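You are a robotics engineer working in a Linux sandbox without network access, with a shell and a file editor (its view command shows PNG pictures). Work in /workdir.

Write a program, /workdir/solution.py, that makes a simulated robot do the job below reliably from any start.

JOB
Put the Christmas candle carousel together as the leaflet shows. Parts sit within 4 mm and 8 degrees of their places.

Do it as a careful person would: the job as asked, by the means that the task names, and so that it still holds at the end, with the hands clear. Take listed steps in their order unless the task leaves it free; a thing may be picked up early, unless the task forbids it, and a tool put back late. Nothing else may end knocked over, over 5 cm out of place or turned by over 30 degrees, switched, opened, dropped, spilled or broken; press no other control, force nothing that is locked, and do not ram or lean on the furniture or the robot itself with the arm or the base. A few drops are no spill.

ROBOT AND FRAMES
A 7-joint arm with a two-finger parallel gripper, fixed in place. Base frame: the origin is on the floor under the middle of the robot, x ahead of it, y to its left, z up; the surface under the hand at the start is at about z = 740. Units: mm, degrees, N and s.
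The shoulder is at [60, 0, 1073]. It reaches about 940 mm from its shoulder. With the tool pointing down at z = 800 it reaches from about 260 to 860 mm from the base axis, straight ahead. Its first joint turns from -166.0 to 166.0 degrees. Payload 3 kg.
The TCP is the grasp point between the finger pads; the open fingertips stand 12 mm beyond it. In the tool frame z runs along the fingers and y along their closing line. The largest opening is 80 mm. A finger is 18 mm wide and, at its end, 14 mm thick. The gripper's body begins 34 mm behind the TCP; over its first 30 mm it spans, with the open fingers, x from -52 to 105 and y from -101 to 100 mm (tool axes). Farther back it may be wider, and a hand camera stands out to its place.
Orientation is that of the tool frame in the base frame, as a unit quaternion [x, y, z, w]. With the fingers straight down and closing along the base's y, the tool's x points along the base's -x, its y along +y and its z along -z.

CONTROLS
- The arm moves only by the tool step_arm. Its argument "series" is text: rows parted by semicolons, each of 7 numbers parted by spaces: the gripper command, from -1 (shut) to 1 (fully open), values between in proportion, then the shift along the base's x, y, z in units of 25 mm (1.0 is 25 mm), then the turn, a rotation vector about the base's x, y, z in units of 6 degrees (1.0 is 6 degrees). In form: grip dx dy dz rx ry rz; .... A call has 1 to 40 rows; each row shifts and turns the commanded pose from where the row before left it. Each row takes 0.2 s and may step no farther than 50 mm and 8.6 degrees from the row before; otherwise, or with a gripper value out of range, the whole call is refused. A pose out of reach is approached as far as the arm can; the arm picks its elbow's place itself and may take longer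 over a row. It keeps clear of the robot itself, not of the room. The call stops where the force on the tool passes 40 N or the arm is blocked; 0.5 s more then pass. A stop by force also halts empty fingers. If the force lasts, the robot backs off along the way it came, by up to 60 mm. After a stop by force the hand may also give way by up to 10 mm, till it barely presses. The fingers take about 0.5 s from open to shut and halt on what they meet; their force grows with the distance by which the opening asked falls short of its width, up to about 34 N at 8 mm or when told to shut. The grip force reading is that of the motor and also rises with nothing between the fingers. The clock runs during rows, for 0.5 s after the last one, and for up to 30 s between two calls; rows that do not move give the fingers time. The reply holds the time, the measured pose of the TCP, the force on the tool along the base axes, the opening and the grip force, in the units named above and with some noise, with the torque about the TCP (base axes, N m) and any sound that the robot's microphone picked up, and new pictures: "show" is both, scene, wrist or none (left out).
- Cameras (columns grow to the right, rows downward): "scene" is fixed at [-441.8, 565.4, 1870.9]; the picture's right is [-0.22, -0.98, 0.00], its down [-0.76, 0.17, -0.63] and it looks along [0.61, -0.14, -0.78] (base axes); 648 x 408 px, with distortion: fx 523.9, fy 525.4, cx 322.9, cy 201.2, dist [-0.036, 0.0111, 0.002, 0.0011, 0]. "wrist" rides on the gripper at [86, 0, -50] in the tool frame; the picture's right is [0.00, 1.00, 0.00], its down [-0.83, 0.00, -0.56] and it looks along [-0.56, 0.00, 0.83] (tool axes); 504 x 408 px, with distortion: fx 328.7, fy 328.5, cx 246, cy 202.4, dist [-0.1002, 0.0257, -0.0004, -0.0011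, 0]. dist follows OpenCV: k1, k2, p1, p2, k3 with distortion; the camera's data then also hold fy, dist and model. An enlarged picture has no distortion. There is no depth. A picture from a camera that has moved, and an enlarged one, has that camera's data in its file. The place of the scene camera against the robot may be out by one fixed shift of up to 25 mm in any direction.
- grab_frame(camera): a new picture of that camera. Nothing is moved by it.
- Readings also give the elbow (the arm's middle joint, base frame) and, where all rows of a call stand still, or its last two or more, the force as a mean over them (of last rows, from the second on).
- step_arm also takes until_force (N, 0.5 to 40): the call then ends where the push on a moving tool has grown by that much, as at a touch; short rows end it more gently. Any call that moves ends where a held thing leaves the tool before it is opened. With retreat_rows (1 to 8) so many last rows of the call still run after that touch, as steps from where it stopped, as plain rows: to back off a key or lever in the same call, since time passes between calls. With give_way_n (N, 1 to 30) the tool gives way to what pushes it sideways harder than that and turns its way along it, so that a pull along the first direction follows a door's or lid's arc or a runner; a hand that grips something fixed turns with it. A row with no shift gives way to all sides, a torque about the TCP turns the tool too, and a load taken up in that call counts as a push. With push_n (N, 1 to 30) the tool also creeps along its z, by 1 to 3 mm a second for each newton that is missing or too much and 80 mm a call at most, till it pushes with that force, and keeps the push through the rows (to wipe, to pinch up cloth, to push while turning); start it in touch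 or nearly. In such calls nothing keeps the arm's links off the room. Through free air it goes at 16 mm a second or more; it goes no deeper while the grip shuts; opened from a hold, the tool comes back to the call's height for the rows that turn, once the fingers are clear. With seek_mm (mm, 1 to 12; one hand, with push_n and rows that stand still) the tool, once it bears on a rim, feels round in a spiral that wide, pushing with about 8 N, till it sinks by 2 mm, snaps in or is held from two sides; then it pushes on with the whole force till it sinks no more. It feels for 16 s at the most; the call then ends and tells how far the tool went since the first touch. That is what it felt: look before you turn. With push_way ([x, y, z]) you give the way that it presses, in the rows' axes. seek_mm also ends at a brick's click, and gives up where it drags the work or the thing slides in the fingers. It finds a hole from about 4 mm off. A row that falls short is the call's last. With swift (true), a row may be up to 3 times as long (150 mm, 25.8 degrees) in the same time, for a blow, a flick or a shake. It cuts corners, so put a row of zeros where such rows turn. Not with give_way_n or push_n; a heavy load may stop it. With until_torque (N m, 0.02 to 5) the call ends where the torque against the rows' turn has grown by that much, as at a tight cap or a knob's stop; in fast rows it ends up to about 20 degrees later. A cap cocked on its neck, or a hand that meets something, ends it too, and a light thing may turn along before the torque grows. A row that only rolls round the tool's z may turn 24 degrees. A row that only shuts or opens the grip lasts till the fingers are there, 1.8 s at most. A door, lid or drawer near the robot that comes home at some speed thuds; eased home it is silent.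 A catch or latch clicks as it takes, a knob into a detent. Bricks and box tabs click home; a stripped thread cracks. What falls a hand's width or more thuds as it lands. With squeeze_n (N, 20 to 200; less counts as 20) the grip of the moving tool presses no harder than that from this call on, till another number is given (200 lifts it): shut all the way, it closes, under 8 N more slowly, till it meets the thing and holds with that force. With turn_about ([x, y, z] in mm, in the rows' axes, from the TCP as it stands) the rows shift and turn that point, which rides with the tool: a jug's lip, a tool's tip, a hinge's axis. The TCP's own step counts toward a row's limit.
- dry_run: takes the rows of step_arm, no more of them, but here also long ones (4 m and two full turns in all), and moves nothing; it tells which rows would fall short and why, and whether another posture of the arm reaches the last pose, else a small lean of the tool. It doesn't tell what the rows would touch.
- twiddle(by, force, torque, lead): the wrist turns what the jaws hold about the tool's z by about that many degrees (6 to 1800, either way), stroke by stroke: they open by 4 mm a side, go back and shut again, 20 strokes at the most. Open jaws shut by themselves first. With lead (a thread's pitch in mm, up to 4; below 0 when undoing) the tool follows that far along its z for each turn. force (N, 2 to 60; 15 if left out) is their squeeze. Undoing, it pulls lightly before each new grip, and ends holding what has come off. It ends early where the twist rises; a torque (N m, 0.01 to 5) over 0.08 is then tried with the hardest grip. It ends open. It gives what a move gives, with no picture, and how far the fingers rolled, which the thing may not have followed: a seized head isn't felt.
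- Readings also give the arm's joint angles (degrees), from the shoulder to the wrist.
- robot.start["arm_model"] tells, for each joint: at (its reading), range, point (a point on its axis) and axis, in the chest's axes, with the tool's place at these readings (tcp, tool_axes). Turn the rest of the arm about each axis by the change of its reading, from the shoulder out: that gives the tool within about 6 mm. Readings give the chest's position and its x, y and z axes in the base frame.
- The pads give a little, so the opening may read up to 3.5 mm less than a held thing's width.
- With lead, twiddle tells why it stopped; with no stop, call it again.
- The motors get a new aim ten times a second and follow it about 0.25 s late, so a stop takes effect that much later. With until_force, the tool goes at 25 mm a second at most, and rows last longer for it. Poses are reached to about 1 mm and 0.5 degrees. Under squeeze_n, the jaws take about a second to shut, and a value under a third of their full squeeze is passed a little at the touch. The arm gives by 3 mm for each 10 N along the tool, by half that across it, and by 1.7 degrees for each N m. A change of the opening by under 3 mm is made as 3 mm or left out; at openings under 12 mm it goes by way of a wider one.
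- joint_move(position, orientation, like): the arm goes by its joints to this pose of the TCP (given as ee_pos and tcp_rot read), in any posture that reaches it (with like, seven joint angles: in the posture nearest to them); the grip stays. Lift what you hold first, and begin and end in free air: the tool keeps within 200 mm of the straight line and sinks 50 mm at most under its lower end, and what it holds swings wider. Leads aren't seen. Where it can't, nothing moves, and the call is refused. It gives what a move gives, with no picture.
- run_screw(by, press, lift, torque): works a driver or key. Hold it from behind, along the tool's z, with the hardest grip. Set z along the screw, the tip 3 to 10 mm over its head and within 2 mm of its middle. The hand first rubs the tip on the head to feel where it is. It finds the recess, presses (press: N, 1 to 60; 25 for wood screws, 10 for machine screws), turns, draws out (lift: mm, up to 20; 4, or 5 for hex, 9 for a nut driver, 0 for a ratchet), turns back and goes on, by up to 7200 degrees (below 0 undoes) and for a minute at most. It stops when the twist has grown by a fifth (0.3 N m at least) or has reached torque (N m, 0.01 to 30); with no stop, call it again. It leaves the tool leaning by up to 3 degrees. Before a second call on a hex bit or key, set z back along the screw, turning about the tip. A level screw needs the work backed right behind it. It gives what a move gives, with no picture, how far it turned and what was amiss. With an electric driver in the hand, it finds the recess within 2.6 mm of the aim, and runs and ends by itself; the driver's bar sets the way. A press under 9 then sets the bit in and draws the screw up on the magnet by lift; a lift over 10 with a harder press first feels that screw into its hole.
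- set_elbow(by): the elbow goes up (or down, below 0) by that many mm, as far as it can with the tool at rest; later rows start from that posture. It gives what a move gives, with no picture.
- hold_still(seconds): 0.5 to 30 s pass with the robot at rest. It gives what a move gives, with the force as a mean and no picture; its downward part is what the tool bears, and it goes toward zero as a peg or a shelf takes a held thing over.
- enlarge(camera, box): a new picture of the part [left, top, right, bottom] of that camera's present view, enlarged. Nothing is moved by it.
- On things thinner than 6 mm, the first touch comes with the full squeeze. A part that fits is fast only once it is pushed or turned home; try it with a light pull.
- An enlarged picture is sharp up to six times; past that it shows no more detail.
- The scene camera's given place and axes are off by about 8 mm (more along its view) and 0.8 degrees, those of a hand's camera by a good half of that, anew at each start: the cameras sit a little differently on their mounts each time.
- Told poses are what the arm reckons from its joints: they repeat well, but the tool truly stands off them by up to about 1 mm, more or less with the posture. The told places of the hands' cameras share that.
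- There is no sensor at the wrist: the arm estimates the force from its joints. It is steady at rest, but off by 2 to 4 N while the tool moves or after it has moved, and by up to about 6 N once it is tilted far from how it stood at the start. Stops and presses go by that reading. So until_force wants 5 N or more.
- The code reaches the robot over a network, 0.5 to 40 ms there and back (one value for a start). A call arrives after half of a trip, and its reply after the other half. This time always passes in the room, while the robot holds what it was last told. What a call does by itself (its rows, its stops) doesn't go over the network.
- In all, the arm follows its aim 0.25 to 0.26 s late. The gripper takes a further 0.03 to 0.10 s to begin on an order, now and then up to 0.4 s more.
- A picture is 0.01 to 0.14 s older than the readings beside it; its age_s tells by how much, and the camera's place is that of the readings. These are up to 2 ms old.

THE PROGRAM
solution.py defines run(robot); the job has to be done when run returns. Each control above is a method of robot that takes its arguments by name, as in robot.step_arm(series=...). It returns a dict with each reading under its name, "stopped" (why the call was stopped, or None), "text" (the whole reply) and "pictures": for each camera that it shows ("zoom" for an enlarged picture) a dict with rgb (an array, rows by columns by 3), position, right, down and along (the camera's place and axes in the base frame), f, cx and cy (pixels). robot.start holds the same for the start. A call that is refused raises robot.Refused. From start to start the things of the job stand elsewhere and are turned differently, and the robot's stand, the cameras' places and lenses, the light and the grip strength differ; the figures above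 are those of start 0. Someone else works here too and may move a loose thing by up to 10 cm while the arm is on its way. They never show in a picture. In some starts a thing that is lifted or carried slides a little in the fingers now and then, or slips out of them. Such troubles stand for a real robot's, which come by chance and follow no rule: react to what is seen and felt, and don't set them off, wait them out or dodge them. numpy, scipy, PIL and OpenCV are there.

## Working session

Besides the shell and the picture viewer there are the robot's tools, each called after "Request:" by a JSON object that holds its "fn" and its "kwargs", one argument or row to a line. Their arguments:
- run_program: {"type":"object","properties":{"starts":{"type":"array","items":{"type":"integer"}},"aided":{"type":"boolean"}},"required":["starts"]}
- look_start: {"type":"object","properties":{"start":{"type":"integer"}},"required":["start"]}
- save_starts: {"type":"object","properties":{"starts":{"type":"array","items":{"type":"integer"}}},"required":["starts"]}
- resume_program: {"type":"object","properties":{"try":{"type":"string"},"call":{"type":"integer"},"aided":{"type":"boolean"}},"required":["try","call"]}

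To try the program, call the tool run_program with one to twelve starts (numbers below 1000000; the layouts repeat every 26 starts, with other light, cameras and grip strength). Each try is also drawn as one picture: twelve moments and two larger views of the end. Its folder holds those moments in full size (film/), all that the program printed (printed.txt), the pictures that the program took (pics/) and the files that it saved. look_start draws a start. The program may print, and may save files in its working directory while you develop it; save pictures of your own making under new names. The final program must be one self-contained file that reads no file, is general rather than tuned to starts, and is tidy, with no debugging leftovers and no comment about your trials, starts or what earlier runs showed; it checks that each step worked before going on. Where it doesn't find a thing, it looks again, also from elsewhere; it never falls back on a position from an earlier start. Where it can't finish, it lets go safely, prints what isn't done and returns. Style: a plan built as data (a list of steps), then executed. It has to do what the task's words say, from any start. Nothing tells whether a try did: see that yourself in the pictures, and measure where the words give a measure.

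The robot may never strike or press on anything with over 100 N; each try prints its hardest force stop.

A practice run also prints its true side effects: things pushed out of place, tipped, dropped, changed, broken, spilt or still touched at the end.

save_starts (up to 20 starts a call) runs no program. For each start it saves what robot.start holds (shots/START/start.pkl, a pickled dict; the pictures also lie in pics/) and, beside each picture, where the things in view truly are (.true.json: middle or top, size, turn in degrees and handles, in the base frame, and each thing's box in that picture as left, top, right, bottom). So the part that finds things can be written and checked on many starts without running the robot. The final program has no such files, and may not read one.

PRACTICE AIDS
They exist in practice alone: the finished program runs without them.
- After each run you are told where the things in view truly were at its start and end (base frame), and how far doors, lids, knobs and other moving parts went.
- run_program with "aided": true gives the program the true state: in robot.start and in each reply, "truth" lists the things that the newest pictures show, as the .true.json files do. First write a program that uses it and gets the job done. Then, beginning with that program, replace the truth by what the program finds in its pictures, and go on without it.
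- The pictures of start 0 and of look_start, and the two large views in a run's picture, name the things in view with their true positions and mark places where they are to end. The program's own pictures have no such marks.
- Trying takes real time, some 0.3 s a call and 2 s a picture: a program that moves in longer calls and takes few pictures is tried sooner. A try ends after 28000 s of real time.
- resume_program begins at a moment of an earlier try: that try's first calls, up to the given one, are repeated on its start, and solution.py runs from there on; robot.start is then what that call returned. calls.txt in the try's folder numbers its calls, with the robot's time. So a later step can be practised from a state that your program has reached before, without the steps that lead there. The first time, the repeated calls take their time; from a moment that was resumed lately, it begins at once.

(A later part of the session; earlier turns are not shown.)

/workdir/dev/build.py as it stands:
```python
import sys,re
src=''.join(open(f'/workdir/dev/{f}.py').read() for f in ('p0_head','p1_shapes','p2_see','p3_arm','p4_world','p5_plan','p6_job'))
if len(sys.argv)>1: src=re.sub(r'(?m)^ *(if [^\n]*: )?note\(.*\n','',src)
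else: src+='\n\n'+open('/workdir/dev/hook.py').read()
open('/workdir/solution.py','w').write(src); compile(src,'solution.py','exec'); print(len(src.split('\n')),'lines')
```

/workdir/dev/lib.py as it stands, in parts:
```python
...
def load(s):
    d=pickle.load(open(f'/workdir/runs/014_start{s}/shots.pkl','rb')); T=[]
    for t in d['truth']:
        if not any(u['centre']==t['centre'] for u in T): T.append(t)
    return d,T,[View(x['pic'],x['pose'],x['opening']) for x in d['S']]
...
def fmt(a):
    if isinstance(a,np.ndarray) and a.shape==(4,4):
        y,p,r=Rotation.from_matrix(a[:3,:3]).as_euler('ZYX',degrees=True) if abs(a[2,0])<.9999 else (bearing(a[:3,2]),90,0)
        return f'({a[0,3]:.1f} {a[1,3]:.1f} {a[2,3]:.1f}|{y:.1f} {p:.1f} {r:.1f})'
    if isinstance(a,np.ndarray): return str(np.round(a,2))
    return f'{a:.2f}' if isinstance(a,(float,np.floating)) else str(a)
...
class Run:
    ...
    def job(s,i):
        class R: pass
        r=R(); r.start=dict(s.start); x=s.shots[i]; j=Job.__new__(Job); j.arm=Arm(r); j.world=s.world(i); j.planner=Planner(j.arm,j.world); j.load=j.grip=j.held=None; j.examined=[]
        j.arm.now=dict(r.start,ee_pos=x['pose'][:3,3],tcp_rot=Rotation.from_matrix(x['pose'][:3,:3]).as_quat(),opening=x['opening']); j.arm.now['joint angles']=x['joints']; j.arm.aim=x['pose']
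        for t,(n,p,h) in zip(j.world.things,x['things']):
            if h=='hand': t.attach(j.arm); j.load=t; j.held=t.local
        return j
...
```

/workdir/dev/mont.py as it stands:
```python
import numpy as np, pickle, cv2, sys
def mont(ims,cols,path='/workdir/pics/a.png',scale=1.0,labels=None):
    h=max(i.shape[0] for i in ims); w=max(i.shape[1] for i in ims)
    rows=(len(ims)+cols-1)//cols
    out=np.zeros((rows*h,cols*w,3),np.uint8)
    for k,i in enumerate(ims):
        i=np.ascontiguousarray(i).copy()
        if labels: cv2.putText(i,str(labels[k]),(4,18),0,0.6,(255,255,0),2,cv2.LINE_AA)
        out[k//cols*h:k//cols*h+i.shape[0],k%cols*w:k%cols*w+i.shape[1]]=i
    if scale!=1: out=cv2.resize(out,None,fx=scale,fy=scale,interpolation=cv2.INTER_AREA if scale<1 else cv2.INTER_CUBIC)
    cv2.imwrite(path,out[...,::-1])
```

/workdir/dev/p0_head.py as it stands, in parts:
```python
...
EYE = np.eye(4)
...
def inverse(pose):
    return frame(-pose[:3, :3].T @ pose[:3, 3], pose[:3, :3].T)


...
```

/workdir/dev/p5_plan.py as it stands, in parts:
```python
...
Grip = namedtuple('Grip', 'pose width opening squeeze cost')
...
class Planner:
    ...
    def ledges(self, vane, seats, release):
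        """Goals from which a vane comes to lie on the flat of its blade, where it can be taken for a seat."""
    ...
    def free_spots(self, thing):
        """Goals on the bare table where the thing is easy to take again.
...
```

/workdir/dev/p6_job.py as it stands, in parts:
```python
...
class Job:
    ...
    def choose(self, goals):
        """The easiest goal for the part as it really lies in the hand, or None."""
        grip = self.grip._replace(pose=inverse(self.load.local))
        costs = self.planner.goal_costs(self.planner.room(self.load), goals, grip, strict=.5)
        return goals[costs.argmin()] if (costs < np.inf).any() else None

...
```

```bash
cd /workdir/dev; python3 - <<'E'
from lib import *
r=Run('029_start130')
i=[k for k,x in enumerate(r.shots) if any(h=='hand' and n=='vane' for n,p,h in x['things']) and 8<x['opening']<11][3]
j=r.job(i); j.grip=Grip(inverse(j.load.local),9.4,18,34,0)
print(j.choose([]))
t=time.time(); g=j.choose(j.planner.free_spots(j.load)); print(g and fmt(g.pose),time.time()-t)
g=j.choose(j.planner.ledges(j.load,[],EYE)); print(g and fmt(g.pose))
E
python3 build.py
```

```text
None
None 18.18373703956604
(606.6 135.3 755.1|49.2 0.0 -28.0)
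1954 lines
```

Request:
{"fn": "run_program", "kwargs": {
  "starts": [143,148,149,150,151,152,153,154,155,156,157,158]
}}

```text
start 143: the program ran to its end; ended at 1294 s after 830 calls; force stops 0; side effects: none; picture: runs/031_start143/film.png
truly, at the start (base frame, mm): carousel base middle [430.0, 386.0, 768.0], turned -46.0 degrees; carousel turntable middle [337.0, 581.0, 813.0], turned -73.0 degrees; wooden tree middle [230.0, 681.0, 769.0], turned 68.0 degrees; wooden tree middle [311.0, 753.0, 769.0], turned -123.0 degrees; wooden snowman middle [474.0, 1.0, 764.0], turned -129.0 degrees; carousel post middle [130.0, 562.0, 811.0], turned -47.0 degrees; carousel candle middle [205.0, 481.0, 781.0], turned -47.0 degrees; carousel post middle [167.0, 522.0, 811.0], turned -47.0 degrees; carousel candle middle [243.0, 440.0, 781.0], turned -47.0 degrees; carousel bridge middle [139.0, 405.0, 746.0], turned 113.0 degrees; fan hub middle [526.0, 56.0, 762.0], turned -180.0 degrees; fan vane middle [264.0, 276.0, 751.0], turned -20.0 degrees; fan vane middle [585.0, 233.0, 764.0], turned 45.0 degrees; fan vane middle [472.0, 137.0, 752.0], turned 57.0 degrees; fan vane middle [835.0, 27.0, 752.0], turned 2.0 degrees; fan vane middle [824.0, 164.0, 751.0], turned 56.0 degrees
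truly, at the end (base frame, mm): carousel base middle [430.0, 384.0, 768.0], turned -47.0 degrees; carousel turntable middle [430.0, 384.0, 837.0], turned -106.0 degrees; wooden tree middle [440.0, 417.0, 801.0], turned 36.0 degrees; wooden tree middle [397.0, 376.0, 801.0], turned -140.0 degrees; wooden snowman middle [454.0, 359.0, 796.0], turned -146.0 degrees; carousel post middle [380.0, 438.0, 813.0], turned -36.0 degrees; carousel candle middle [487.0, 437.0, 799.0], turned 48.0 degrees; carousel post middle [481.0, 330.0, 813.0], turned -122.0 degrees; carousel candle middle [374.0, 331.0, 799.0], turned -76.0 degrees; carousel bridge middle [430.0, 384.0, 857.0], turned -47.0 degrees; fan hub middle [431.0, 384.0, 907.0], turned -164.0 degrees; fan vane middle [487.0, 400.0, 904.0], turned 16.0 degrees; fan vane middle [445.0, 441.0, 904.0], turned 76.0 degrees; fan vane middle [388.0, 424.0, 904.0], turned 136.0 degrees; fan vane middle [374.0, 367.0, 904.0], turned -164.0 degrees; fan vane middle [473.0, 343.0, 904.0], turned -44.0 degrees
 830 END cpu 381.04 wall 4276.57 | ['The carousel is put together.'] | drops: [] | troubles 6

start 148: the program ran to its end; ended at 1035 s after 694 calls; force stops 0; side effects: none; picture: runs/031_start148/film.png
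truly, at the start (base frame, mm): carousel base middle [486.0, 328.0, 768.0], turned -40.0 degrees; carousel turntable middle [369.0, 596.0, 813.0], turned 146.0 degrees; wooden tree middle [265.0, 623.0, 769.0], turned -154.0 degrees; wooden tree middle [327.0, 714.0, 769.0], turned 16.0 degrees; wooden snowman middle [697.0, 322.0, 764.0], turned 116.0 degrees; carousel post middle [198.0, 533.0, 811.0], turned -36.0 degrees; carousel candle middle [288.0, 468.0, 781.0], turned -36.0 degrees; carousel post middle [242.0, 501.0, 811.0], turned -36.0 degrees; carousel candle middle [332.0, 435.0, 781.0], turned -36.0 degrees; carousel bridge middle [181.0, 443.0, 746.0], turned -52.0 degrees; fan hub middle [322.0, 266.0, 762.0], turned -131.0 degrees; fan vane middle [533.0, 46.0, 752.0], turned 96.0 degrees; fan vane middle [690.0, 41.0, 752.0], turned 133.0 degrees; fan vane middle [429.0, 147.0, 752.0], turned 157.0 degrees; fan vane middle [651.0, -73.0, 751.0], turned -65.0 degrees; fan vane middle [852.0, 6.0, 752.0], turned 58.0 degrees
truly, at the end (base frame, mm): carousel base middle [486.0, 328.0, 768.0], turned -40.0 degrees; carousel turntable middle [486.0, 328.0, 837.0], turned 141.0 degrees; wooden tree middle [491.0, 362.0, 801.0], turned 166.0 degrees; wooden tree middle [454.0, 316.0, 801.0], turned 67.0 degrees; wooden snowman middle [513.0, 307.0, 796.0], turned 76.0 degrees; carousel post middle [542.0, 281.0, 813.0], turned -115.0 degrees; carousel candle middle [535.0, 388.0, 799.0], turned -9.0 degrees; carousel post middle [429.0, 376.0, 813.0], turned -100.0 degrees; carousel candle middle [435.0, 268.0, 799.0], turned -82.0 degrees; carousel bridge middle [486.0, 328.0, 857.0], turned -40.0 degrees; fan hub middle [486.0, 328.0, 907.0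], turned -163.0 degrees; fan vane middle [499.0, 386.0, 904.0], turned 77.0 degrees; fan vane middle [430.0, 311.0, 904.0], turned -163.0 degrees; fan vane middle [474.0, 271.0, 904.0], turned -103.0 degrees; fan vane middle [543.0, 346.0, 904.0], turned 17.0 degrees; fan vane middle [529.0, 288.0, 904.0], turned -43.0 degrees
 694 END cpu 322.09 wall 3355.19 | ['The carousel is put together.'] | drops: [] | troubles 0

start 149: the program ran to its end; ended at 1224 s after 828 calls; force stops 0; side effects: none; picture: runs/031_start149/film.png
truly, at the start (base frame, mm): carousel base middle [419.0, 483.0, 768.0], turned -42.0 degrees; carousel turntable middle [190.0, 813.0, 813.0], turned -131.0 degrees; wooden tree middle [293.0, 653.0, 769.0], turned -109.0 degrees; wooden tree middle [342.0, 716.0, 769.0], turned -8.0 degrees; wooden snowman middle [456.0, 188.0, 764.0], turned 159.0 degrees; carousel post middle [114.0, 665.0, 811.0], turned -43.0 degrees; carousel candle middle [195.0, 590.0, 781.0], turned -43.0 degrees; carousel post middle [154.0, 628.0, 811.0], turned -43.0 degrees; carousel candle middle [236.0, 553.0, 781.0], turned -43.0 degrees; carousel bridge middle [99.0, 559.0, 746.0], turned 134.0 degrees; fan hub middle [240.0, 415.0, 762.0], turned 179.0 degrees; fan vane middle [554.0, 384.0, 764.0], turned 45.0 degrees; fan vane middle [731.0, 274.0, 751.0], turned 130.0 degrees; fan vane middle [736.0, 432.0, 751.0], turned -56.0 degrees; fan vane middle [571.0, 162.0, 751.0], turned -22.0 degrees; fan vane middle [390.0, 261.0, 751.0], turned 157.0 degrees
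truly, at the end (base frame, mm): carousel base middle [419.0, 483.0, 768.0], turned -42.0 degrees; carousel turntable middle [419.0, 483.0, 837.0], turned -103.0 degrees; wooden tree middle [427.0, 516.0, 801.0], turned -77.0 degrees; wooden tree middle [387.0, 473.0, 801.0], turned 23.0 degrees; wooden snowman middle [444.0, 459.0, 796.0], turned 72.0 degrees; carousel post middle [473.0, 433.0, 813.0], turned -132.0 degrees; carousel candle middle [471.0, 541.0, 799.0], turned 50.0 degrees; carousel post middle [364.0, 532.0, 813.0], turned -28.0 degrees; carousel candle middle [366.0, 425.0, 799.0], turned -70.0 degrees; carousel bridge middle [419.0, 483.0, 857.0], turned 138.0 degrees; fan hub middle [419.0, 483.0, 907.0], turned 141.0 degrees; fan vane middle [410.0, 425.0, 904.0], turned -99.0 degrees; fan vane middle [474.0, 505.0, 904.0], turned 21.0 degrees; fan vane middle [364.0, 462.0, 904.0], turned -159.0 degrees; fan vane middle [428.0, 542.0, 904.0], turned 81.0 degrees; fan vane middle [465.0, 446.0, 904.0], turned -39.0 degrees
 828 END cpu 378.67 wall 3851.78 | ['The carousel is put together.'] | drops: [] | troubles 1

start 150: the program ran to its end; ended at 1005 s after 702 calls; force stops 0; side effects: none; picture: runs/031_start150/film.png
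truly, at the start (base frame, mm): carousel base middle [420.0, 430.0, 768.0], turned -62.0 degrees; carousel turntable middle [380.0, 690.0, 813.0], turned 150.0 degrees; wooden tree middle [284.0, 731.0, 769.0], turned -163.0 degrees; wooden tree middle [120.0, 739.0, 769.0], turned 17.0 degrees; wooden snowman middle [655.0, 381.0, 764.0], turned -9.0 degrees; carousel post middle [161.0, 668.0, 811.0], turned -27.0 degrees; carousel candle middle [260.0, 618.0, 781.0], turned -27.0 degrees; carousel post middle [210.0, 643.0, 811.0], turned -27.0 degrees; carousel candle middle [309.0, 592.0, 781.0], turned -27.0 degrees; carousel bridge middle [242.0, 367.0, 746.0], turned 134.0 degrees; fan hub middle [501.0, 200.0, 762.0], turned -146.0 degrees; fan vane middle [560.0, 319.0, 764.0], turned 43.0 degrees; fan vane middle [547.0, 79.0, 752.0], turned -76.0 degrees; fan vane middle [631.0, 243.0, 764.0], turned 43.0 degrees; fan vane middle [738.0, 213.0, 752.0], turned 28.0 degrees; fan vane middle [726.0, 8.0, 752.0], turned -60.0 degrees
truly, at the end (base frame, mm): carousel base middle [418.0, 429.0, 768.0], turned -63.0 degrees; carousel turntable middle [418.0, 429.0, 837.0], turned 120.0 degrees; wooden tree middle [384.0, 429.0, 801.0], turned -28.0 degrees; wooden tree middle [435.0, 458.0, 801.0], turned -43.0 degrees; wooden snowman middle [435.0, 399.0, 796.0], turned -72.0 degrees; carousel post middle [384.0, 494.0, 813.0], turned -50.0 degrees; carousel candle middle [487.0, 465.0, 799.0], turned 32.0 degrees; carousel post middle [452.0, 363.0, 813.0], turned -32.0 degrees; carousel candle middle [349.0, 393.0, 799.0], turned -62.0 degrees; carousel bridge middle [417.0, 429.0, 857.0], turned 117.0 degrees; fan hub middle [418.0, 429.0, 907.0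], turned -124.0 degrees; fan vane middle [385.0, 380.0, 904.0], turned -124.0 degrees; fan vane middle [477.0, 425.0, 904.0], turned -4.0 degrees; fan vane middle [451.0, 478.0, 904.0], turned 56.0 degrees; fan vane middle [392.0, 482.0, 904.0], turned 116.0 degrees; fan vane middle [444.0, 376.0, 904.0], turned -64.0 degrees
 702 END cpu 277.16 wall 3234.45 | ['The carousel is put together.'] | drops: [] | troubles 2

start 151: the program ran to its end; ended at 89 s after 75 calls; force stops 0; side effects: none; picture: runs/031_start151/film.png
truly, at the start (base frame, mm): carousel base middle [417.0, 417.0, 768.0], turned -45.0 degrees; carousel turntable middle [374.0, 645.0, 813.0], turned -50.0 degrees; wooden tree middle [272.0, 719.0, 769.0], turned 157.0 degrees; wooden tree middle [-2.0, 670.0, 769.0], turned 102.0 degrees; wooden snowman middle [500.0, 82.0, 764.0], turned 81.0 degrees; carousel post middle [110.0, 668.0, 811.0], turned -40.0 degrees; carousel candle middle [194.0, 596.0, 781.0], turned -40.0 degrees; carousel post middle [152.0, 632.0, 811.0], turned -40.0 degrees; carousel candle middle [236.0, 560.0, 781.0], turned -40.0 degrees; carousel bridge middle [118.0, 505.0, 746.0], turned -69.0 degrees; fan hub middle [369.0, 238.0, 762.0], turned 111.0 degrees; fan vane middle [608.0, 310.0, 752.0], turned 35.0 degrees; fan vane middle [823.0, 113.0, 751.0], turned -68.0 degrees; fan vane middle [777.0, 296.0, 752.0], turned -26.0 degrees; fan vane middle [645.0, 425.0, 752.0], turned 93.0 degrees; fan vane middle [533.0, 194.0, 752.0], turned 114.0 degrees
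truly, at the end (base frame, mm): carousel base middle [417.0, 417.0, 768.0], turned -45.0 degrees; carousel turntable middle [374.0, 645.0, 813.0], turned -50.0 degrees; wooden tree middle [272.0, 719.0, 769.0], turned 157.0 degrees; wooden tree middle [-2.0, 670.0, 769.0], turned 102.0 degrees; wooden snowman middle [500.0, 82.0, 764.0], turned 81.0 degrees; carousel post middle [110.0, 668.0, 811.0], turned -40.0 degrees; carousel candle middle [194.0, 596.0, 781.0], turned -40.0 degrees; carousel post middle [152.0, 632.0, 811.0], turned -40.0 degrees; carousel candle middle [236.0, 560.0, 781.0], turned -40.0 degrees; carousel bridge middle [118.0, 505.0, 746.0], turned -69.0 degrees; fan hub middle [369.0, 238.0, 762.0], turned 111.0 degrees; fan vane middle [608.0, 310.0, 752.0], turned 35.0 degrees; fan vane middle [823.0, 113.0, 751.0], turned -68.0 degrees; fan vane middle [777.0, 296.0, 752.0], turned -26.0 degrees; fan vane middle [645.0, 425.0, 752.0], turned 93.0 degrees; fan vane middle [533.0, 194.0, 752.0], turned 114.0 degrees
  75 END cpu 24.50 wall 277.57 | ['Not done: turntable, snowman, tree, candle, post, bridge, hub, vane'] | drops: [] | troubles 0

start 152: the program ran to its end; ended at 1124 s after 730 calls; force stops 0; side effects: none; picture: runs/031_start152/film.png
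truly, at the start (base frame, mm): carousel base middle [413.0, 504.0, 768.0], turned -40.0 degrees; carousel turntable middle [267.0, 811.0, 813.0], turned 14.0 degrees; wooden tree middle [196.0, 519.0, 769.0], turned 168.0 degrees; wooden tree middle [14.0, 735.0, 769.0], turned 69.0 degrees; wooden snowman middle [502.0, 224.0, 764.0], turned -4.0 degrees; carousel post middle [110.0, 745.0, 811.0], turned -38.0 degrees; carousel candle middle [198.0, 677.0, 781.0], turned -38.0 degrees; carousel post middle [154.0, 711.0, 811.0], turned -38.0 degrees; carousel candle middle [242.0, 644.0, 781.0], turned -38.0 degrees; carousel bridge middle [259.0, 402.0, 746.0], turned -34.0 degrees; fan hub middle [388.0, 289.0, 762.0], turned -6.0 degrees; fan vane middle [636.0, 513.0, 751.0], turned 141.0 degrees; fan vane middle [641.0, 92.0, 752.0], turned 34.0 degrees; fan vane middle [879.0, 295.0, 752.0], turned -19.0 degrees; fan vane middle [686.0, 368.0, 751.0], turned -74.0 degrees; fan vane middle [798.0, 350.0, 752.0], turned -139.0 degrees
truly, at the end (base frame, mm): carousel base middle [413.0, 504.0, 768.0], turned -41.0 degrees; carousel turntable middle [414.0, 504.0, 837.0], turned 20.0 degrees; wooden tree middle [420.0, 538.0, 801.0], turned 143.0 degrees; wooden tree middle [382.0, 493.0, 801.0], turned 118.0 degrees; wooden snowman middle [440.0, 482.0, 796.0], turned -44.0 degrees; carousel post middle [469.0, 456.0, 813.0], turned -116.0 degrees; carousel candle middle [464.0, 564.0, 799.0], turned 55.0 degrees; carousel post middle [357.0, 553.0, 813.0], turned -26.0 degrees; carousel candle middle [363.0, 445.0, 799.0], turned -68.0 degrees; carousel bridge middle [414.0, 504.0, 857.0], turned -41.0 degrees; fan hub middle [414.0, 505.0, 907.0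], turned 27.0 degrees; fan vane middle [361.0, 478.0, 904.0], turned -153.0 degrees; fan vane middle [411.0, 446.0, 904.0], turned -93.0 degrees; fan vane middle [417.0, 563.0, 904.0], turned 87.0 degrees; fan vane middle [364.0, 537.0, 904.0], turned 147.0 degrees; fan vane middle [463.0, 472.0, 904.0], turned -33.0 degrees
 730 END cpu 390.91 wall 3604.43 | ['The carousel is put together.'] | drops: [] | troubles 0

start 153: the program ran to its end; ended at 1261 s after 811 calls; force stops 0; side effects: none; picture: runs/031_start153/film.png
truly, at the start (base frame, mm): carousel base middle [488.0, 347.0, 768.0], turned -45.0 degrees; carousel turntable middle [388.0, 536.0, 813.0], turned 131.0 degrees; wooden tree middle [183.0, 721.0, 769.0], turned 20.0 degrees; wooden tree middle [277.0, 758.0, 769.0], turned -48.0 degrees; wooden snowman middle [272.0, 319.0, 764.0], turned 47.0 degrees; carousel post middle [179.0, 550.0, 811.0], turned -36.0 degrees; carousel candle middle [269.0, 484.0, 781.0], turned -36.0 degrees; carousel post middle [224.0, 517.0, 811.0], turned -36.0 degrees; carousel candle middle [313.0, 452.0, 781.0], turned -36.0 degrees; carousel bridge middle [139.0, 440.0, 746.0], turned 158.0 degrees; fan hub middle [712.0, 368.0, 762.0], turned 87.0 degrees; fan vane middle [591.0, 487.0, 752.0], turned 82.0 degrees; fan vane middle [768.0, -61.0, 752.0], turned -47.0 degrees; fan vane middle [454.0, 161.0, 752.0], turned -27.0 degrees; fan vane middle [742.0, 259.0, 751.0], turned -163.0 degrees; fan vane middle [836.0, 131.0, 752.0], turned 152.0 degrees
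truly, at the end (base frame, mm): carousel base middle [420.0, 336.0, 768.0], turned -46.0 degrees; carousel turntable middle [420.0, 336.0, 837.0], turned 133.0 degrees; wooden tree middle [431.0, 368.0, 801.0], turned 48.0 degrees; wooden tree middle [387.0, 328.0, 801.0], turned -51.0 degrees; wooden snowman middle [444.0, 310.0, 796.0], turned -31.0 degrees; carousel post middle [471.0, 282.0, 813.0], turned -122.0 degrees; carousel candle middle [364.0, 282.0, 799.0], turned 60.0 degrees; carousel post middle [369.0, 389.0, 813.0], turned -16.0 degrees; carousel candle middle [477.0, 389.0, 799.0], turned -43.0 degrees; carousel bridge middle [421.0, 335.0, 857.0], turned 134.0 degrees; fan hub middle [420.0, 336.0, 907.0], turned 76.0 degrees; fan vane middle [477.0, 352.0, 904.0], turned 16.0 degrees; fan vane middle [463.0, 295.0, 904.0], turned -44.0 degrees; fan vane middle [378.0, 377.0, 904.0], turned 136.0 degrees; fan vane middle [364.0, 320.0, 904.0], turned -164.0 degrees; fan vane middle [435.0, 393.0, 904.0], turned 76.0 degrees
 811 END cpu 436.69 wall 3840.75 | ['The carousel is put together.'] | drops: [] | troubles 5

start 154: the program ran to its end; ended at 1113 s after 726 calls; force stops 0; side effects: none; picture: runs/031_start154/film.png
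truly, at the start (base frame, mm): carousel base middle [684.0, 113.0, 768.0], turned -84.0 degrees; carousel turntable middle [726.0, 343.0, 813.0], turned 162.0 degrees; wooden tree middle [536.0, 212.0, 769.0], turned -97.0 degrees; wooden tree middle [635.0, 465.0, 769.0], turned -111.0 degrees; wooden snowman middle [447.0, -328.0, 764.0], turned 29.0 degrees; carousel post middle [540.0, 463.0, 811.0], turned -90.0 degrees; carousel candle middle [540.0, 352.0, 781.0], turned -90.0 degrees; carousel post middle [540.0, 408.0, 811.0], turned -90.0 degrees; carousel candle middle [540.0, 297.0, 781.0], turned -90.0 degrees; carousel bridge middle [440.0, 417.0, 746.0], turned -99.0 degrees; fan hub middle [467.0, -78.0, 762.0], turned -30.0 degrees; fan vane middle [504.0, 42.0, 752.0], turned -179.0 degrees; fan vane middle [638.0, -107.0, 752.0], turned -101.0 degrees; fan vane middle [459.0, -177.0, 751.0], turned -36.0 degrees; fan vane middle [779.0, -193.0, 752.0], turned -28.0 degrees; fan vane middle [694.0, -315.0, 752.0], turned -177.0 degrees
truly, at the end (base frame, mm): carousel base middle [684.0, 113.0, 768.0], turned -84.0 degrees; carousel turntable middle [684.0, 113.0, 837.0], turned 97.0 degrees; wooden tree middle [653.0, 127.0, 801.0], turned -31.0 degrees; wooden tree middle [711.0, 133.0, 801.0], turned -163.0 degrees; wooden snowman middle [688.0, 79.0, 796.0], turned 21.0 degrees; carousel post middle [676.0, 187.0, 813.0], turned -72.0 degrees; carousel candle middle [761.0, 121.0, 799.0], turned 7.0 degrees; carousel post middle [691.0, 40.0, 813.0], turned -174.0 degrees; carousel candle middle [606.0, 105.0, 799.0], turned -113.0 degrees; carousel bridge middle [684.0, 113.0, 857.0], turned -84.0 degrees; fan hub middle [684.0,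 113.0, 907.0], turned -24.0 degrees; fan vane middle [690.0, 54.0, 904.0], turned -84.0 degrees; fan vane middle [630.0, 137.0, 904.0], turned 156.0 degrees; fan vane middle [678.0, 172.0, 904.0], turned 96.0 degrees; fan vane middle [732.0, 148.0, 904.0], turned 36.0 degrees; fan vane middle [636.0, 79.0, 904.0], turned -144.0 degrees
 726 END cpu 397.21 wall 3575.59 | ['The carousel is put together.'] | drops: [] | troubles 0

start 155: the program ran to its end; ended at 1155 s after 787 calls; force stops 0; side effects: none; picture: runs/031_start155/film.png
truly, at the start (base frame, mm): carousel base middle [513.0, 452.0, 768.0], turned 49.0 degrees; carousel turntable middle [378.0, 659.0, 813.0], turned -125.0 degrees; wooden tree middle [389.0, 830.0, 769.0], turned 37.0 degrees; wooden tree middle [87.0, 599.0, 769.0], turned -80.0 degrees; wooden snowman middle [458.0, 301.0, 764.0], turned -99.0 degrees; carousel post middle [148.0, 642.0, 811.0], turned -46.0 degrees; carousel candle middle [225.0, 562.0, 781.0], turned -46.0 degrees; carousel post middle [186.0, 602.0, 811.0], turned -46.0 degrees; carousel candle middle [263.0, 522.0, 781.0], turned -46.0 degrees; carousel bridge middle [234.0, 429.0, 746.0], turned -35.0 degrees; fan hub middle [625.0, 140.0, 762.0], turned -178.0 degrees; fan vane middle [696.0, 47.0, 752.0], turned 154.0 degrees; fan vane middle [728.0, 420.0, 752.0], turned -11.0 degrees; fan vane middle [525.0, 215.0, 752.0], turned -144.0 degrees; fan vane middle [765.0, 286.0, 751.0], turned -72.0 degrees; fan vane middle [806.0, 200.0, 764.0], turned 38.0 degrees
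truly, at the end (base frame, mm): carousel base middle [513.0, 452.0, 768.0], turned 48.0 degrees; carousel turntable middle [513.0, 452.0, 837.0], turned 166.0 degrees; wooden tree middle [503.0, 486.0, 801.0], turned -81.0 degrees; wooden tree middle [545.0, 444.0, 801.0], turned 161.0 degrees; wooden snowman middle [489.0, 428.0, 796.0], turned 64.0 degrees; carousel post middle [561.0, 508.0, 813.0], turned -117.0 degrees; carousel candle middle [454.0, 504.0, 799.0], turned -25.0 degrees; carousel post middle [464.0, 397.0, 813.0], turned -75.0 degrees; carousel candle middle [570.0, 400.0, 799.0], turned -115.0 degrees; carousel bridge middle [512.0, 452.0, 857.0], turned -132.0 degrees; fan hub middle [513.0, 453.0, 907.0], turned -127.0 degrees; fan vane middle [536.0, 399.0, 904.0], turned -67.0 degrees; fan vane middle [454.0, 459.0, 904.0], turned 173.0 degrees; fan vane middle [571.0, 446.0, 904.0], turned -7.0 degrees; fan vane middle [489.0, 507.0, 904.0], turned 113.0 degrees; fan vane middle [548.0, 500.0, 904.0], turned 53.0 degrees
 787 END cpu 377.33 wall 3591.48 | ['The carousel is put together.'] | drops: [] | troubles 4

start 156: the program ran to its end; ended at 1037 s after 707 calls; force stops 0; side effects: none; picture: runs/031_start156/film.png
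truly, at the start (base frame, mm): carousel base middle [488.0, 354.0, 768.0], turned -45.0 degrees; carousel turntable middle [335.0, 612.0, 813.0], turned -127.0 degrees; wooden tree middle [490.0, 669.0, 769.0], turned 39.0 degrees; wooden tree middle [100.0, 499.0, 769.0], turned -123.0 degrees; wooden snowman middle [676.0, 4.0, 764.0], turned 131.0 degrees; carousel post middle [196.0, 568.0, 811.0], turned -45.0 degrees; carousel candle middle [274.0, 489.0, 781.0], turned -45.0 degrees; carousel post middle [235.0, 529.0, 811.0], turned -45.0 degrees; carousel candle middle [313.0, 450.0, 781.0], turned -45.0 degrees; carousel bridge middle [241.0, 389.0, 746.0], turned 142.0 degrees; fan hub middle [541.0, 108.0, 762.0], turned 83.0 degrees; fan vane middle [623.0, 434.0, 752.0], turned -41.0 degrees; fan vane middle [655.0, 199.0, 764.0], turned 46.0 degrees; fan vane middle [416.0, 149.0, 752.0], turned 137.0 degrees; fan vane middle [742.0, 288.0, 751.0], turned 158.0 degrees; fan vane middle [830.0, 165.0, 752.0], turned -26.0 degrees
truly, at the end (base frame, mm): carousel base middle [487.0, 354.0, 768.0], turned -45.0 degrees; carousel turntable middle [487.0, 354.0, 837.0], turned -103.0 degrees; wooden tree middle [455.0, 344.0, 801.0], turned 41.0 degrees; wooden tree middle [495.0, 387.0, 801.0], turned -152.0 degrees; wooden snowman middle [512.0, 330.0, 796.0], turned 116.0 degrees; carousel post middle [540.0, 301.0, 813.0], turned -121.0 degrees; carousel candle middle [542.0, 408.0, 799.0], turned -14.0 degrees; carousel post middle [435.0, 406.0, 813.0], turned -30.0 degrees; carousel candle middle [432.0, 298.0, 799.0], turned -74.0 degrees; carousel bridge middle [488.0, 353.0, 857.0], turned -45.0 degrees; fan hub middle [487.0, 354.0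, 907.0], turned 133.0 degrees; fan vane middle [430.0, 341.0, 904.0], turned -167.0 degrees; fan vane middle [545.0, 367.0, 904.0], turned 13.0 degrees; fan vane middle [505.0, 411.0, 904.0], turned 73.0 degrees; fan vane middle [470.0, 298.0, 904.0], turned -107.0 degrees; fan vane middle [447.0, 397.0, 904.0], turned 133.0 degrees
 707 END cpu 306.95 wall 3256.18 | ['The carousel is put together.'] | drops: [] | troubles 0

start 157: the program ran to its end; ended at 91 s after 75 calls; force stops 0; side effects: none; picture: runs/031_start157/film.png
truly, at the start (base frame, mm): carousel base middle [478.0, -5.0, 768.0], turned -12.0 degrees; carousel turntable middle [611.0, 246.0, 813.0], turned 14.0 degrees; wooden tree middle [486.0, 465.0, 769.0], turned 29.0 degrees; wooden tree middle [738.0, 408.0, 769.0], turned 79.0 degrees; wooden snowman middle [319.0, 45.0, 764.0], turned -54.0 degrees; carousel post middle [451.0, 362.0, 811.0], turned -106.0 degrees; carousel candle middle [421.0, 255.0, 781.0], turned -106.0 degrees; carousel post middle [436.0, 309.0, 811.0], turned -106.0 degrees; carousel candle middle [406.0, 203.0, 781.0], turned -106.0 degrees; carousel bridge middle [303.0, 290.0, 746.0], turned 109.0 degrees; fan hub middle [387.0, -366.0, 762.0], turned 177.0 degrees; fan vane middle [332.0, -199.0, 752.0], turned 162.0 degrees; fan vane middle [678.0, 116.0, 752.0], turned 43.0 degrees; fan vane middle [559.0, -224.0, 751.0], turned 55.0 degrees; fan vane middle [356.0, -453.0, 751.0], turned -158.0 degrees; fan vane middle [620.0, -320.0, 752.0], turned -4.0 degrees
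truly, at the end (base frame, mm): carousel base middle [478.0, -5.0, 768.0], turned -12.0 degrees; carousel turntable middle [611.0, 246.0, 813.0], turned 14.0 degrees; wooden tree middle [486.0, 465.0, 769.0], turned 29.0 degrees; wooden tree middle [738.0, 408.0, 769.0], turned 79.0 degrees; wooden snowman middle [319.0, 45.0, 764.0], turned -54.0 degrees; carousel post middle [451.0, 362.0, 811.0], turned -106.0 degrees; carousel candle middle [421.0, 255.0, 781.0], turned -106.0 degrees; carousel post middle [436.0, 309.0, 811.0], turned -106.0 degrees; carousel candle middle [406.0, 203.0, 781.0], turned -106.0 degrees; carousel bridge middle [303.0, 290.0, 746.0], turned 109.0 degrees; fan hub middle [387.0, -366.0, 762.0], turned 177.0 degrees; fan vane middle [332.0, -199.0, 752.0], turned 162.0 degrees; fan vane middle [678.0, 116.0, 752.0], turned 43.0 degrees; fan vane middle [559.0, -224.0, 751.0], turned 55.0 degrees; fan vane middle [356.0, -453.0, 751.0], turned -158.0 degrees; fan vane middle [620.0, -320.0, 752.0], turned -4.0 degrees
  75 END cpu 24.41 wall 283.06 | ['Not done: turntable, snowman, tree, candle, post, bridge, hub, vane'] | drops: [] | troubles 0

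start 158: the program ran to its end; ended at 1632 s after 971 calls; force stops 0; side effects: none; picture: runs/031_start158/film.png
truly, at the start (base frame, mm): carousel base middle [404.0, 457.0, 768.0], turned -45.0 degrees; carousel turntable middle [324.0, 688.0, 813.0], turned 37.0 degrees; wooden tree middle [236.0, 803.0, 769.0], turned -129.0 degrees; wooden tree middle [194.0, 674.0, 769.0], turned -83.0 degrees; wooden snowman middle [513.0, 173.0, 764.0], turned -100.0 degrees; carousel post middle [115.0, 627.0, 811.0], turned -61.0 degrees; carousel candle middle [169.0, 530.0, 781.0], turned -61.0 degrees; carousel post middle [142.0, 579.0, 811.0], turned -61.0 degrees; carousel candle middle [197.0, 482.0, 781.0], turned -61.0 degrees; carousel bridge middle [95.0, 470.0, 746.0], turned 136.0 degrees; fan hub middle [238.0, 375.0, 762.0], turned 172.0 degrees; fan vane middle [567.0, 82.0, 752.0], turned 5.0 degrees; fan vane middle [428.0, 241.0, 752.0], turned -37.0 degrees; fan vane middle [624.0, 459.0, 752.0], turned 46.0 degrees; fan vane middle [802.0, 263.0, 752.0], turned -2.0 degrees; fan vane middle [817.0, 112.0, 752.0], turned 158.0 degrees
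truly, at the end (base frame, mm): carousel base middle [403.0, 456.0, 768.0], turned -45.0 degrees; carousel turntable middle [403.0, 457.0, 837.0], turned 16.0 degrees; wooden tree middle [370.0, 447.0, 801.0], turned 162.0 degrees; wooden tree middle [411.0, 490.0, 801.0], turned -127.0 degrees; wooden snowman middle [427.0, 433.0, 796.0], turned -131.0 degrees; carousel post middle [350.0, 509.0, 813.0], turned -60.0 degrees; carousel candle middle [458.0, 511.0, 799.0], turned 30.0 degrees; carousel post middle [455.0, 404.0, 813.0], turned -60.0 degrees; carousel candle middle [347.0, 401.0, 799.0], turned -75.0 degrees; carousel bridge middle [403.0, 456.0, 857.0], turned 135.0 degrees; fan hub middle [403.0, 457.0, 907.0], turned 139.0 degrees; fan vane middle [414.0, 515.0, 904.0], turned 79.0 degrees; fan vane middle [347.0, 439.0, 904.0], turned -161.0 degrees; fan vane middle [358.0, 496.0, 904.0], turned 139.0 degrees; fan vane middle [447.0, 418.0, 904.0], turned -41.0 degrees; fan vane middle [391.0, 399.0, 904.0], turned -101.0 degrees
 971 END cpu 700.66 wall 5225.19 | ['The carousel is put together.'] | drops: [] | troubles 8
```

```bash
cd /workdir/dev; grep -v "look #" ../runs/031_start151/log.txt | head -20; grep -v "look #" ../runs/031_start157/log.txt | head; python3 - <<'E'
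from lib import *
ims=[]
for n in ('031_start151','031_start157'):
    r=Run(n); print(len(r.shots), r.shots[-1]['tint'])
    ims+=[cv2.imdecode(r.shots[i]['pic']['rgb'],1)[::-1,::-1] for i in (0,1,2,3,4,5,6,7)]
mont([cv2.resize(i,None,fx=.75,fy=.75) for i in ims],4)
E
```

```text
  25 find base (421.2 408.2 740.0|136.8 0.0 0.0) 0.36 0.00 4
  25 find leaflet (641.0 528.9 740.0|-50.7 0.0 0.0) 0.69 1.07 2
  25 find turntable (381.7 640.5 740.0|56.1 0.0 0.0) 0.39 0.79 3
  50 find base (420.9 408.0 740.0|136.4 0.0 0.0) 0.36 0.00 4
  50 find leaflet (640.9 529.3 740.0|-50.8 0.0 0.0) 0.67 1.06 2
  50 find turntable (382.0 640.3 740.0|71.9 0.0 0.0) 0.39 0.78 3
  75 find base (421.7 408.2 740.0|136.9 0.0 0.0) 0.35 0.00 4
  75 find leaflet (641.2 529.0 740.0|-50.7 0.0 0.0) 0.70 1.09 2
  75 find turntable (381.8 639.9 740.0|52.5 0.0 0.0) 0.38 0.78 3
  75 END cpu 24.50 wall 277.57
  25 find base (476.1 -1.9 740.0|165.7 0.0 0.0) 0.34 0.00 3
  25 find leaflet (750.7 -66.4 740.0|-85.4 0.0 0.0) 0.46 0.84 3
  25 find turntable (610.0 246.3 740.0|50.7 0.0 0.0) 0.33 0.00 4
  50 find base (475.8 -1.4 740.0|167.9 0.0 0.0) 0.34 0.00 3
  50 find leaflet (750.6 -66.4 740.0|-85.4 0.0 0.0) 0.47 0.85 3
  50 find turntable (610.3 247.0 740.0|119.4 0.0 0.0) 0.32 0.00 4
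  75 find base (475.0 -1.2 740.0|168.3 0.0 0.0) 0.35 0.00 3
  75 find leaflet (755.8 -67.1 740.0|-83.7 0.0 0.0) 0.43 0.81 3
  75 find turntable (610.5 246.7 740.0|51.6 0.0 0.0) 0.33 0.00 4
  75 END cpu 24.41 wall 283.06
24 [-0.12 -0.04  4.82]
24 [-0.15 -0.03  4.93]
```

View /workdir/pics/a.png

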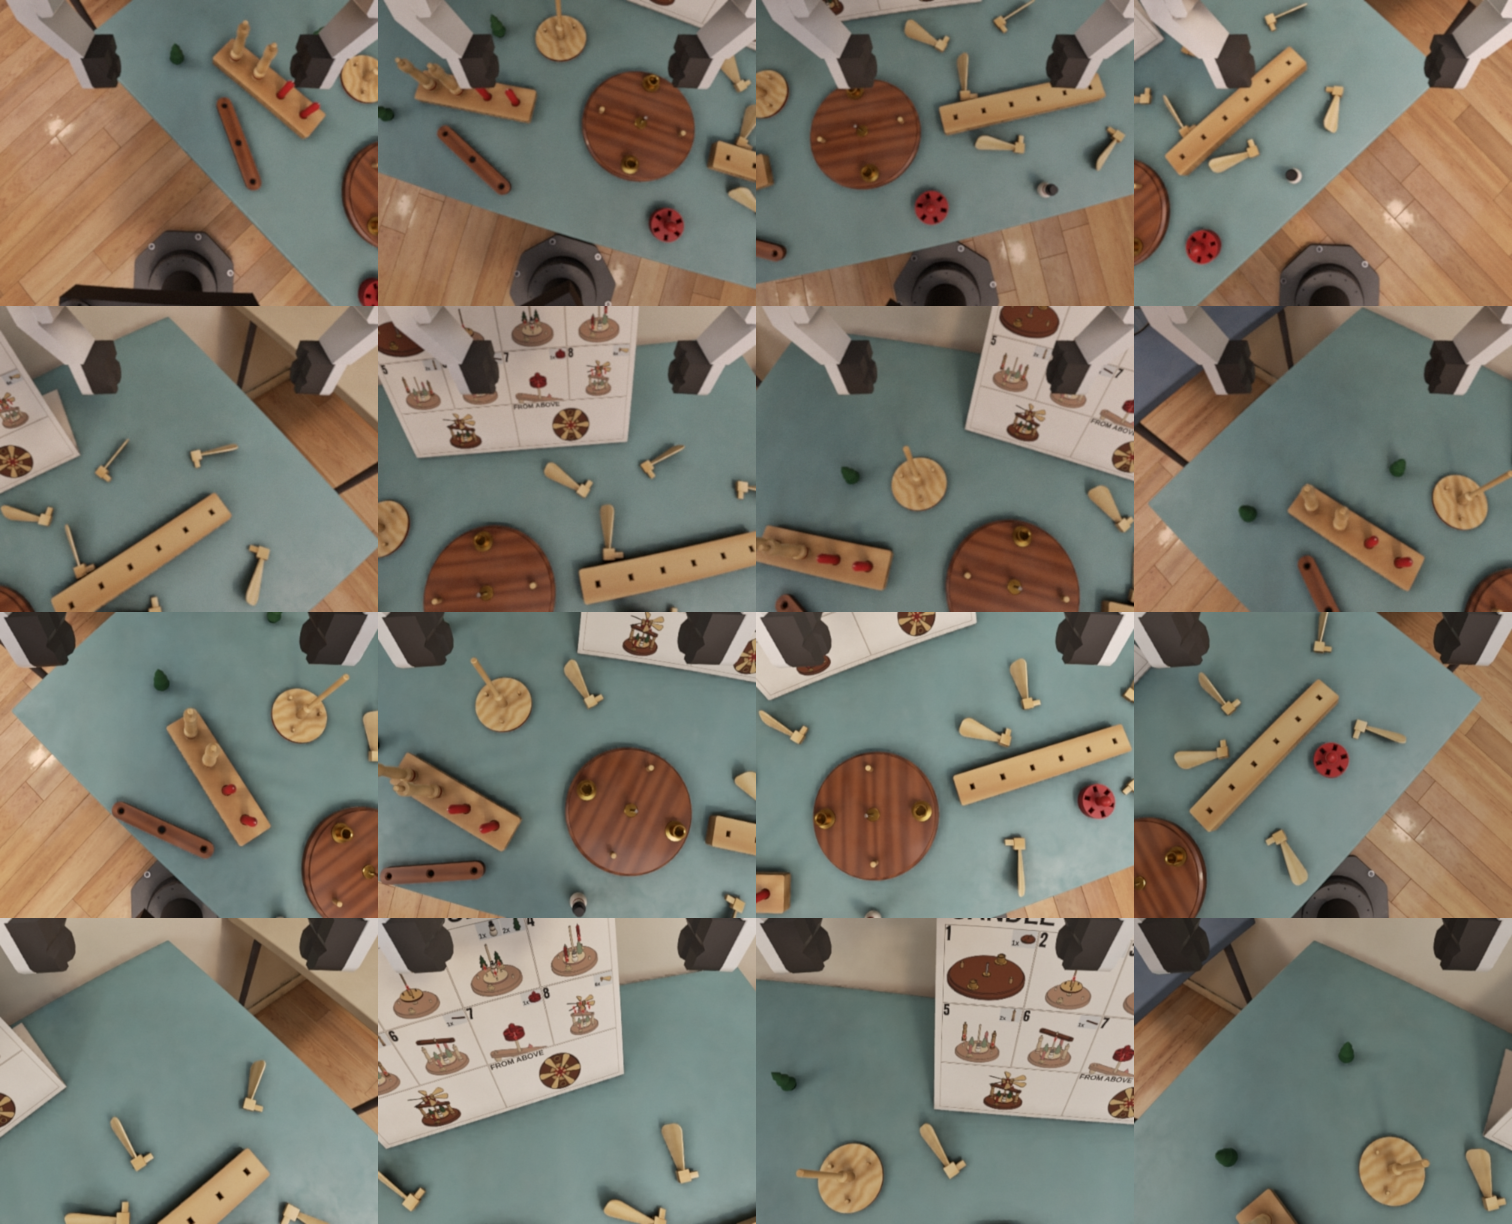

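```bash
cd /workdir/runs; for d in 02[789]_* 031_*; do echo "$d $(grep -m1 'find base' $d/log.txt | awk '{print $(NF-2),$(NF-1)}') $(grep -m1 'find leaflet' $d/log.txt | awk '{print $(NF-2),$(NF-1)}') $(grep -m1 'find turntable' $d/log.txt | awk '{print $(NF-2),$(NF-1)}') $(grep -m1 calibrate $d/log.txt | cut -c16-)"; done | sort -k2 -n | cut -c5-
```

```text
start157 0.34 0.00 0.46 0.84 0.33 0.00 
start151 0.36 0.00 0.69 1.07 0.39 0.79 
start126 0.40 0.84 0.74 1.12 0.44 0.84 [ -2.9  -1.6 -11.3   0.2  -0.1   0.2] 0.72
start135 0.41 0.88 0.77 1.16 0.51 0.91 [-3.3  1.1  8.1 -0.1  0.4  0.3] 0.71
start150 0.41 0.87 0.62 1.00 0.54 0.96 [-7.2  3.   9.7  0.6  0.1 -0.4] 0.71
start149 0.42 0.89 0.81 1.17 0.50 0.91 [ 3.  -1.6  9.7  0.1 -0.6  0.3] 0.72
start109 0.43 0.89 0.71 1.09 0.56 1.02 [ 1.4  1.8 -4.  -0.3  0.5  0.6] 0.69
start116 0.43 0.88 0.64 0.99 0.50 0.94 [-3.1 -1.  -8.1  0.  -0.1  0. ] 0.77
start122 0.43 0.90 0.86 1.24 0.57 1.03 [-4.6  4.4  4.2 -0.5  0.2  0.3] 0.72
start143 0.43 0.90 0.47 0.86 0.42 0.88 [ 0.6  1.7  5.5  0.  -0.3  0.5] 0.65
start152 0.43 0.90 0.76 1.14 0.58 1.01 [-2.5  3.   7.9 -0.1 -0.5  0.2] 0.74
start155 0.44 0.88 0.79 1.18 0.45 0.89 [-0.6  0.7 -8.  -0.1 -0.3  0.7] 0.74
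start107 0.45 0.92 0.78 1.16 0.45 0.88 [ 3.8 -1.5 10.6 -0.3 -0.  -0.2] 0.76
start115 0.47 0.92 0.77 1.15 0.47 0.91 [-4.1  1.9 -6.7 -0.3 -0.   0.5] 0.71
start118 0.48 0.95 0.89 1.26 0.73 1.10 [-0.6 -3.6 -4.7 -0.2 -0.2  0.3] 0.72
start119 0.48 0.95 0.66 1.04 0.56 1.00 [-0.5  1.6  8.   0.1 -0.1  0.5] 0.72
start125 0.48 0.95 0.75 1.14 0.58 1.06 [-0.3  2.2  3.4 -0.1 -0.1  0.5] 0.67
start156 0.48 0.94 0.68 1.06 0.52 0.99 [-2.4 -0.8  0.6 -0.5 -0.4 -0.1] 0.70
start117 0.49 0.94 0.62 1.01 0.48 0.94 [ 1.1 -0.6 -6.9  0.  -0.1  0.3] 0.71
start112 0.50 0.97 0.81 1.17 0.58 1.04 [-2.8 -2.8  6.2  0.2 -0.1  0.3] 0.76
start104 0.51 0.97 0.57 0.94 0.45 0.89 [-0.5 -1.2 -6.5 -0.3  0.6  0.3] 0.74
start111 0.51 0.99 0.69 1.06 0.58 1.06 [-2.2 -1.6  3.7  0.3  0.1 -0.1] 0.72
start101 0.52 0.99 0.65 1.02 0.52 1.01 [-0.3 -1.9  2.1 -0.3  0.4  0.1] 0.69
start110 0.52 0.98 0.83 1.20 0.55 1.02 [-1.  -1.2  1.7 -0.2 -0.7 -0.2] 0.75
start108 0.53 1.01 0.94 1.32 0.51 0.97 [-2.1  1.2  4.4 -0.1  0.4  0.1] 0.73
start113 0.53 1.00 0.66 1.04 0.57 1.04 [2.6 0.4 4.  0.2 0.2 0.2] 0.75
start127 0.53 1.01 0.92 1.29 0.52 1.00 [ 0.8  2.3  3.4  0.1 -0.3  0.3] 0.74
start153 0.53 0.98 0.69 1.05 0.48 0.95 [-2.9  2.1 -4.3 -0.  -0.1  0.9] 0.72
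start120 0.54 1.02 0.77 1.15 0.62 1.10 [ 3.4 -4.1  3.7 -0.4  0.2  0.2] 0.73
start128 0.54 1.00 0.70 1.06 0.53 1.00 [ 1.6  1.6 -3.8  0.2 -0.1 -0.2] 0.73
start132 0.54 1.01 0.82 1.19 0.57 1.05 [-1.1 -3.3 -1.9 -0.1 -0.4  0.5] 0.70
start148 0.54 1.02 0.64 1.01 0.57 1.06 [-7.7 -5.9  1.6 -0.2  0.2  0. ] 0.74
start133 0.55 1.03 0.77 1.15 0.59 1.05 [-3.7 -2.2  4.8  0.1 -0.4  0.1] 0.74
start102 0.56 1.04 0.68 1.04 0.68 1.17 [ 3.2 -1.3  0.5  0.3  0.3  0.1] 0.71
start154 0.56 1.03 0.60 0.96 0.63 1.10 [ 3.7 -0.5  0.5  0.1  0.1  0.1] 0.76
start100 0.57 1.04 0.80 1.16 0.68 1.16 [ 0.4  1.1 -2.3  0.4  0.2  0.1] 0.72
start105 0.57 1.03 0.54 0.94 0.63 1.11 [-0.7 -1.7  2.8  0.3 -0.3  0.1] 0.69
start130 0.57 1.03 0.66 1.03 0.59 1.06 [ 1.7  2.9 -2.8 -0.2  0.2  0.2] 0.74
start134 0.58 1.06 0.88 1.24 0.61 1.08 [-3.9  1.5  2.5 -0.1  0.5  0. ] 0.76
start124 0.61 1.09 0.92 1.31 0.72 1.21 [-2.5 -0.1  1.2 -0.3  0.   0.3] 0.69
start106 0.62 1.09 0.89 1.26 0.65 1.11 [ 2.8  0.8  1.5  0.2  0.2 -0.1] 0.73
start123 0.63 1.11 0.83 1.20 0.70 1.17 [ 0.6  2.1 -3.1  0.4 -0.3  0.4] 0.75
start114 0.64 1.11 0.77 1.13 0.69 1.18 [-0.1 -0.4 -0.5 -0.6  0.2  0.3] 0.71
start158 0.64 1.12 0.88 1.24 0.77 1.26 [ 0.9 -3.2  2.4 -0.3 -0.1  0.1] 0.75
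start103 0.65 1.12 0.91 1.30 0.67 1.16 [-1.7 -1.7  0.  -0.4  0.5 -0.2] 0.72
start129 0.65 1.12 0.77 1.15 0.71 1.20 [-2.5 -3.2 -0.4 -0.3  0.1  0. ] 0.75
start121 0.67 1.09 0.73 1.11 0.71 1.09 [-2.7  0.2 -1.4 -0.3 -0.   0.2] 0.74
start131 0.67 1.13 0.86 1.27 0.70 1.19 [-1.3  1.1  0.2  0.1 -0.2  0.4] 0.69
```

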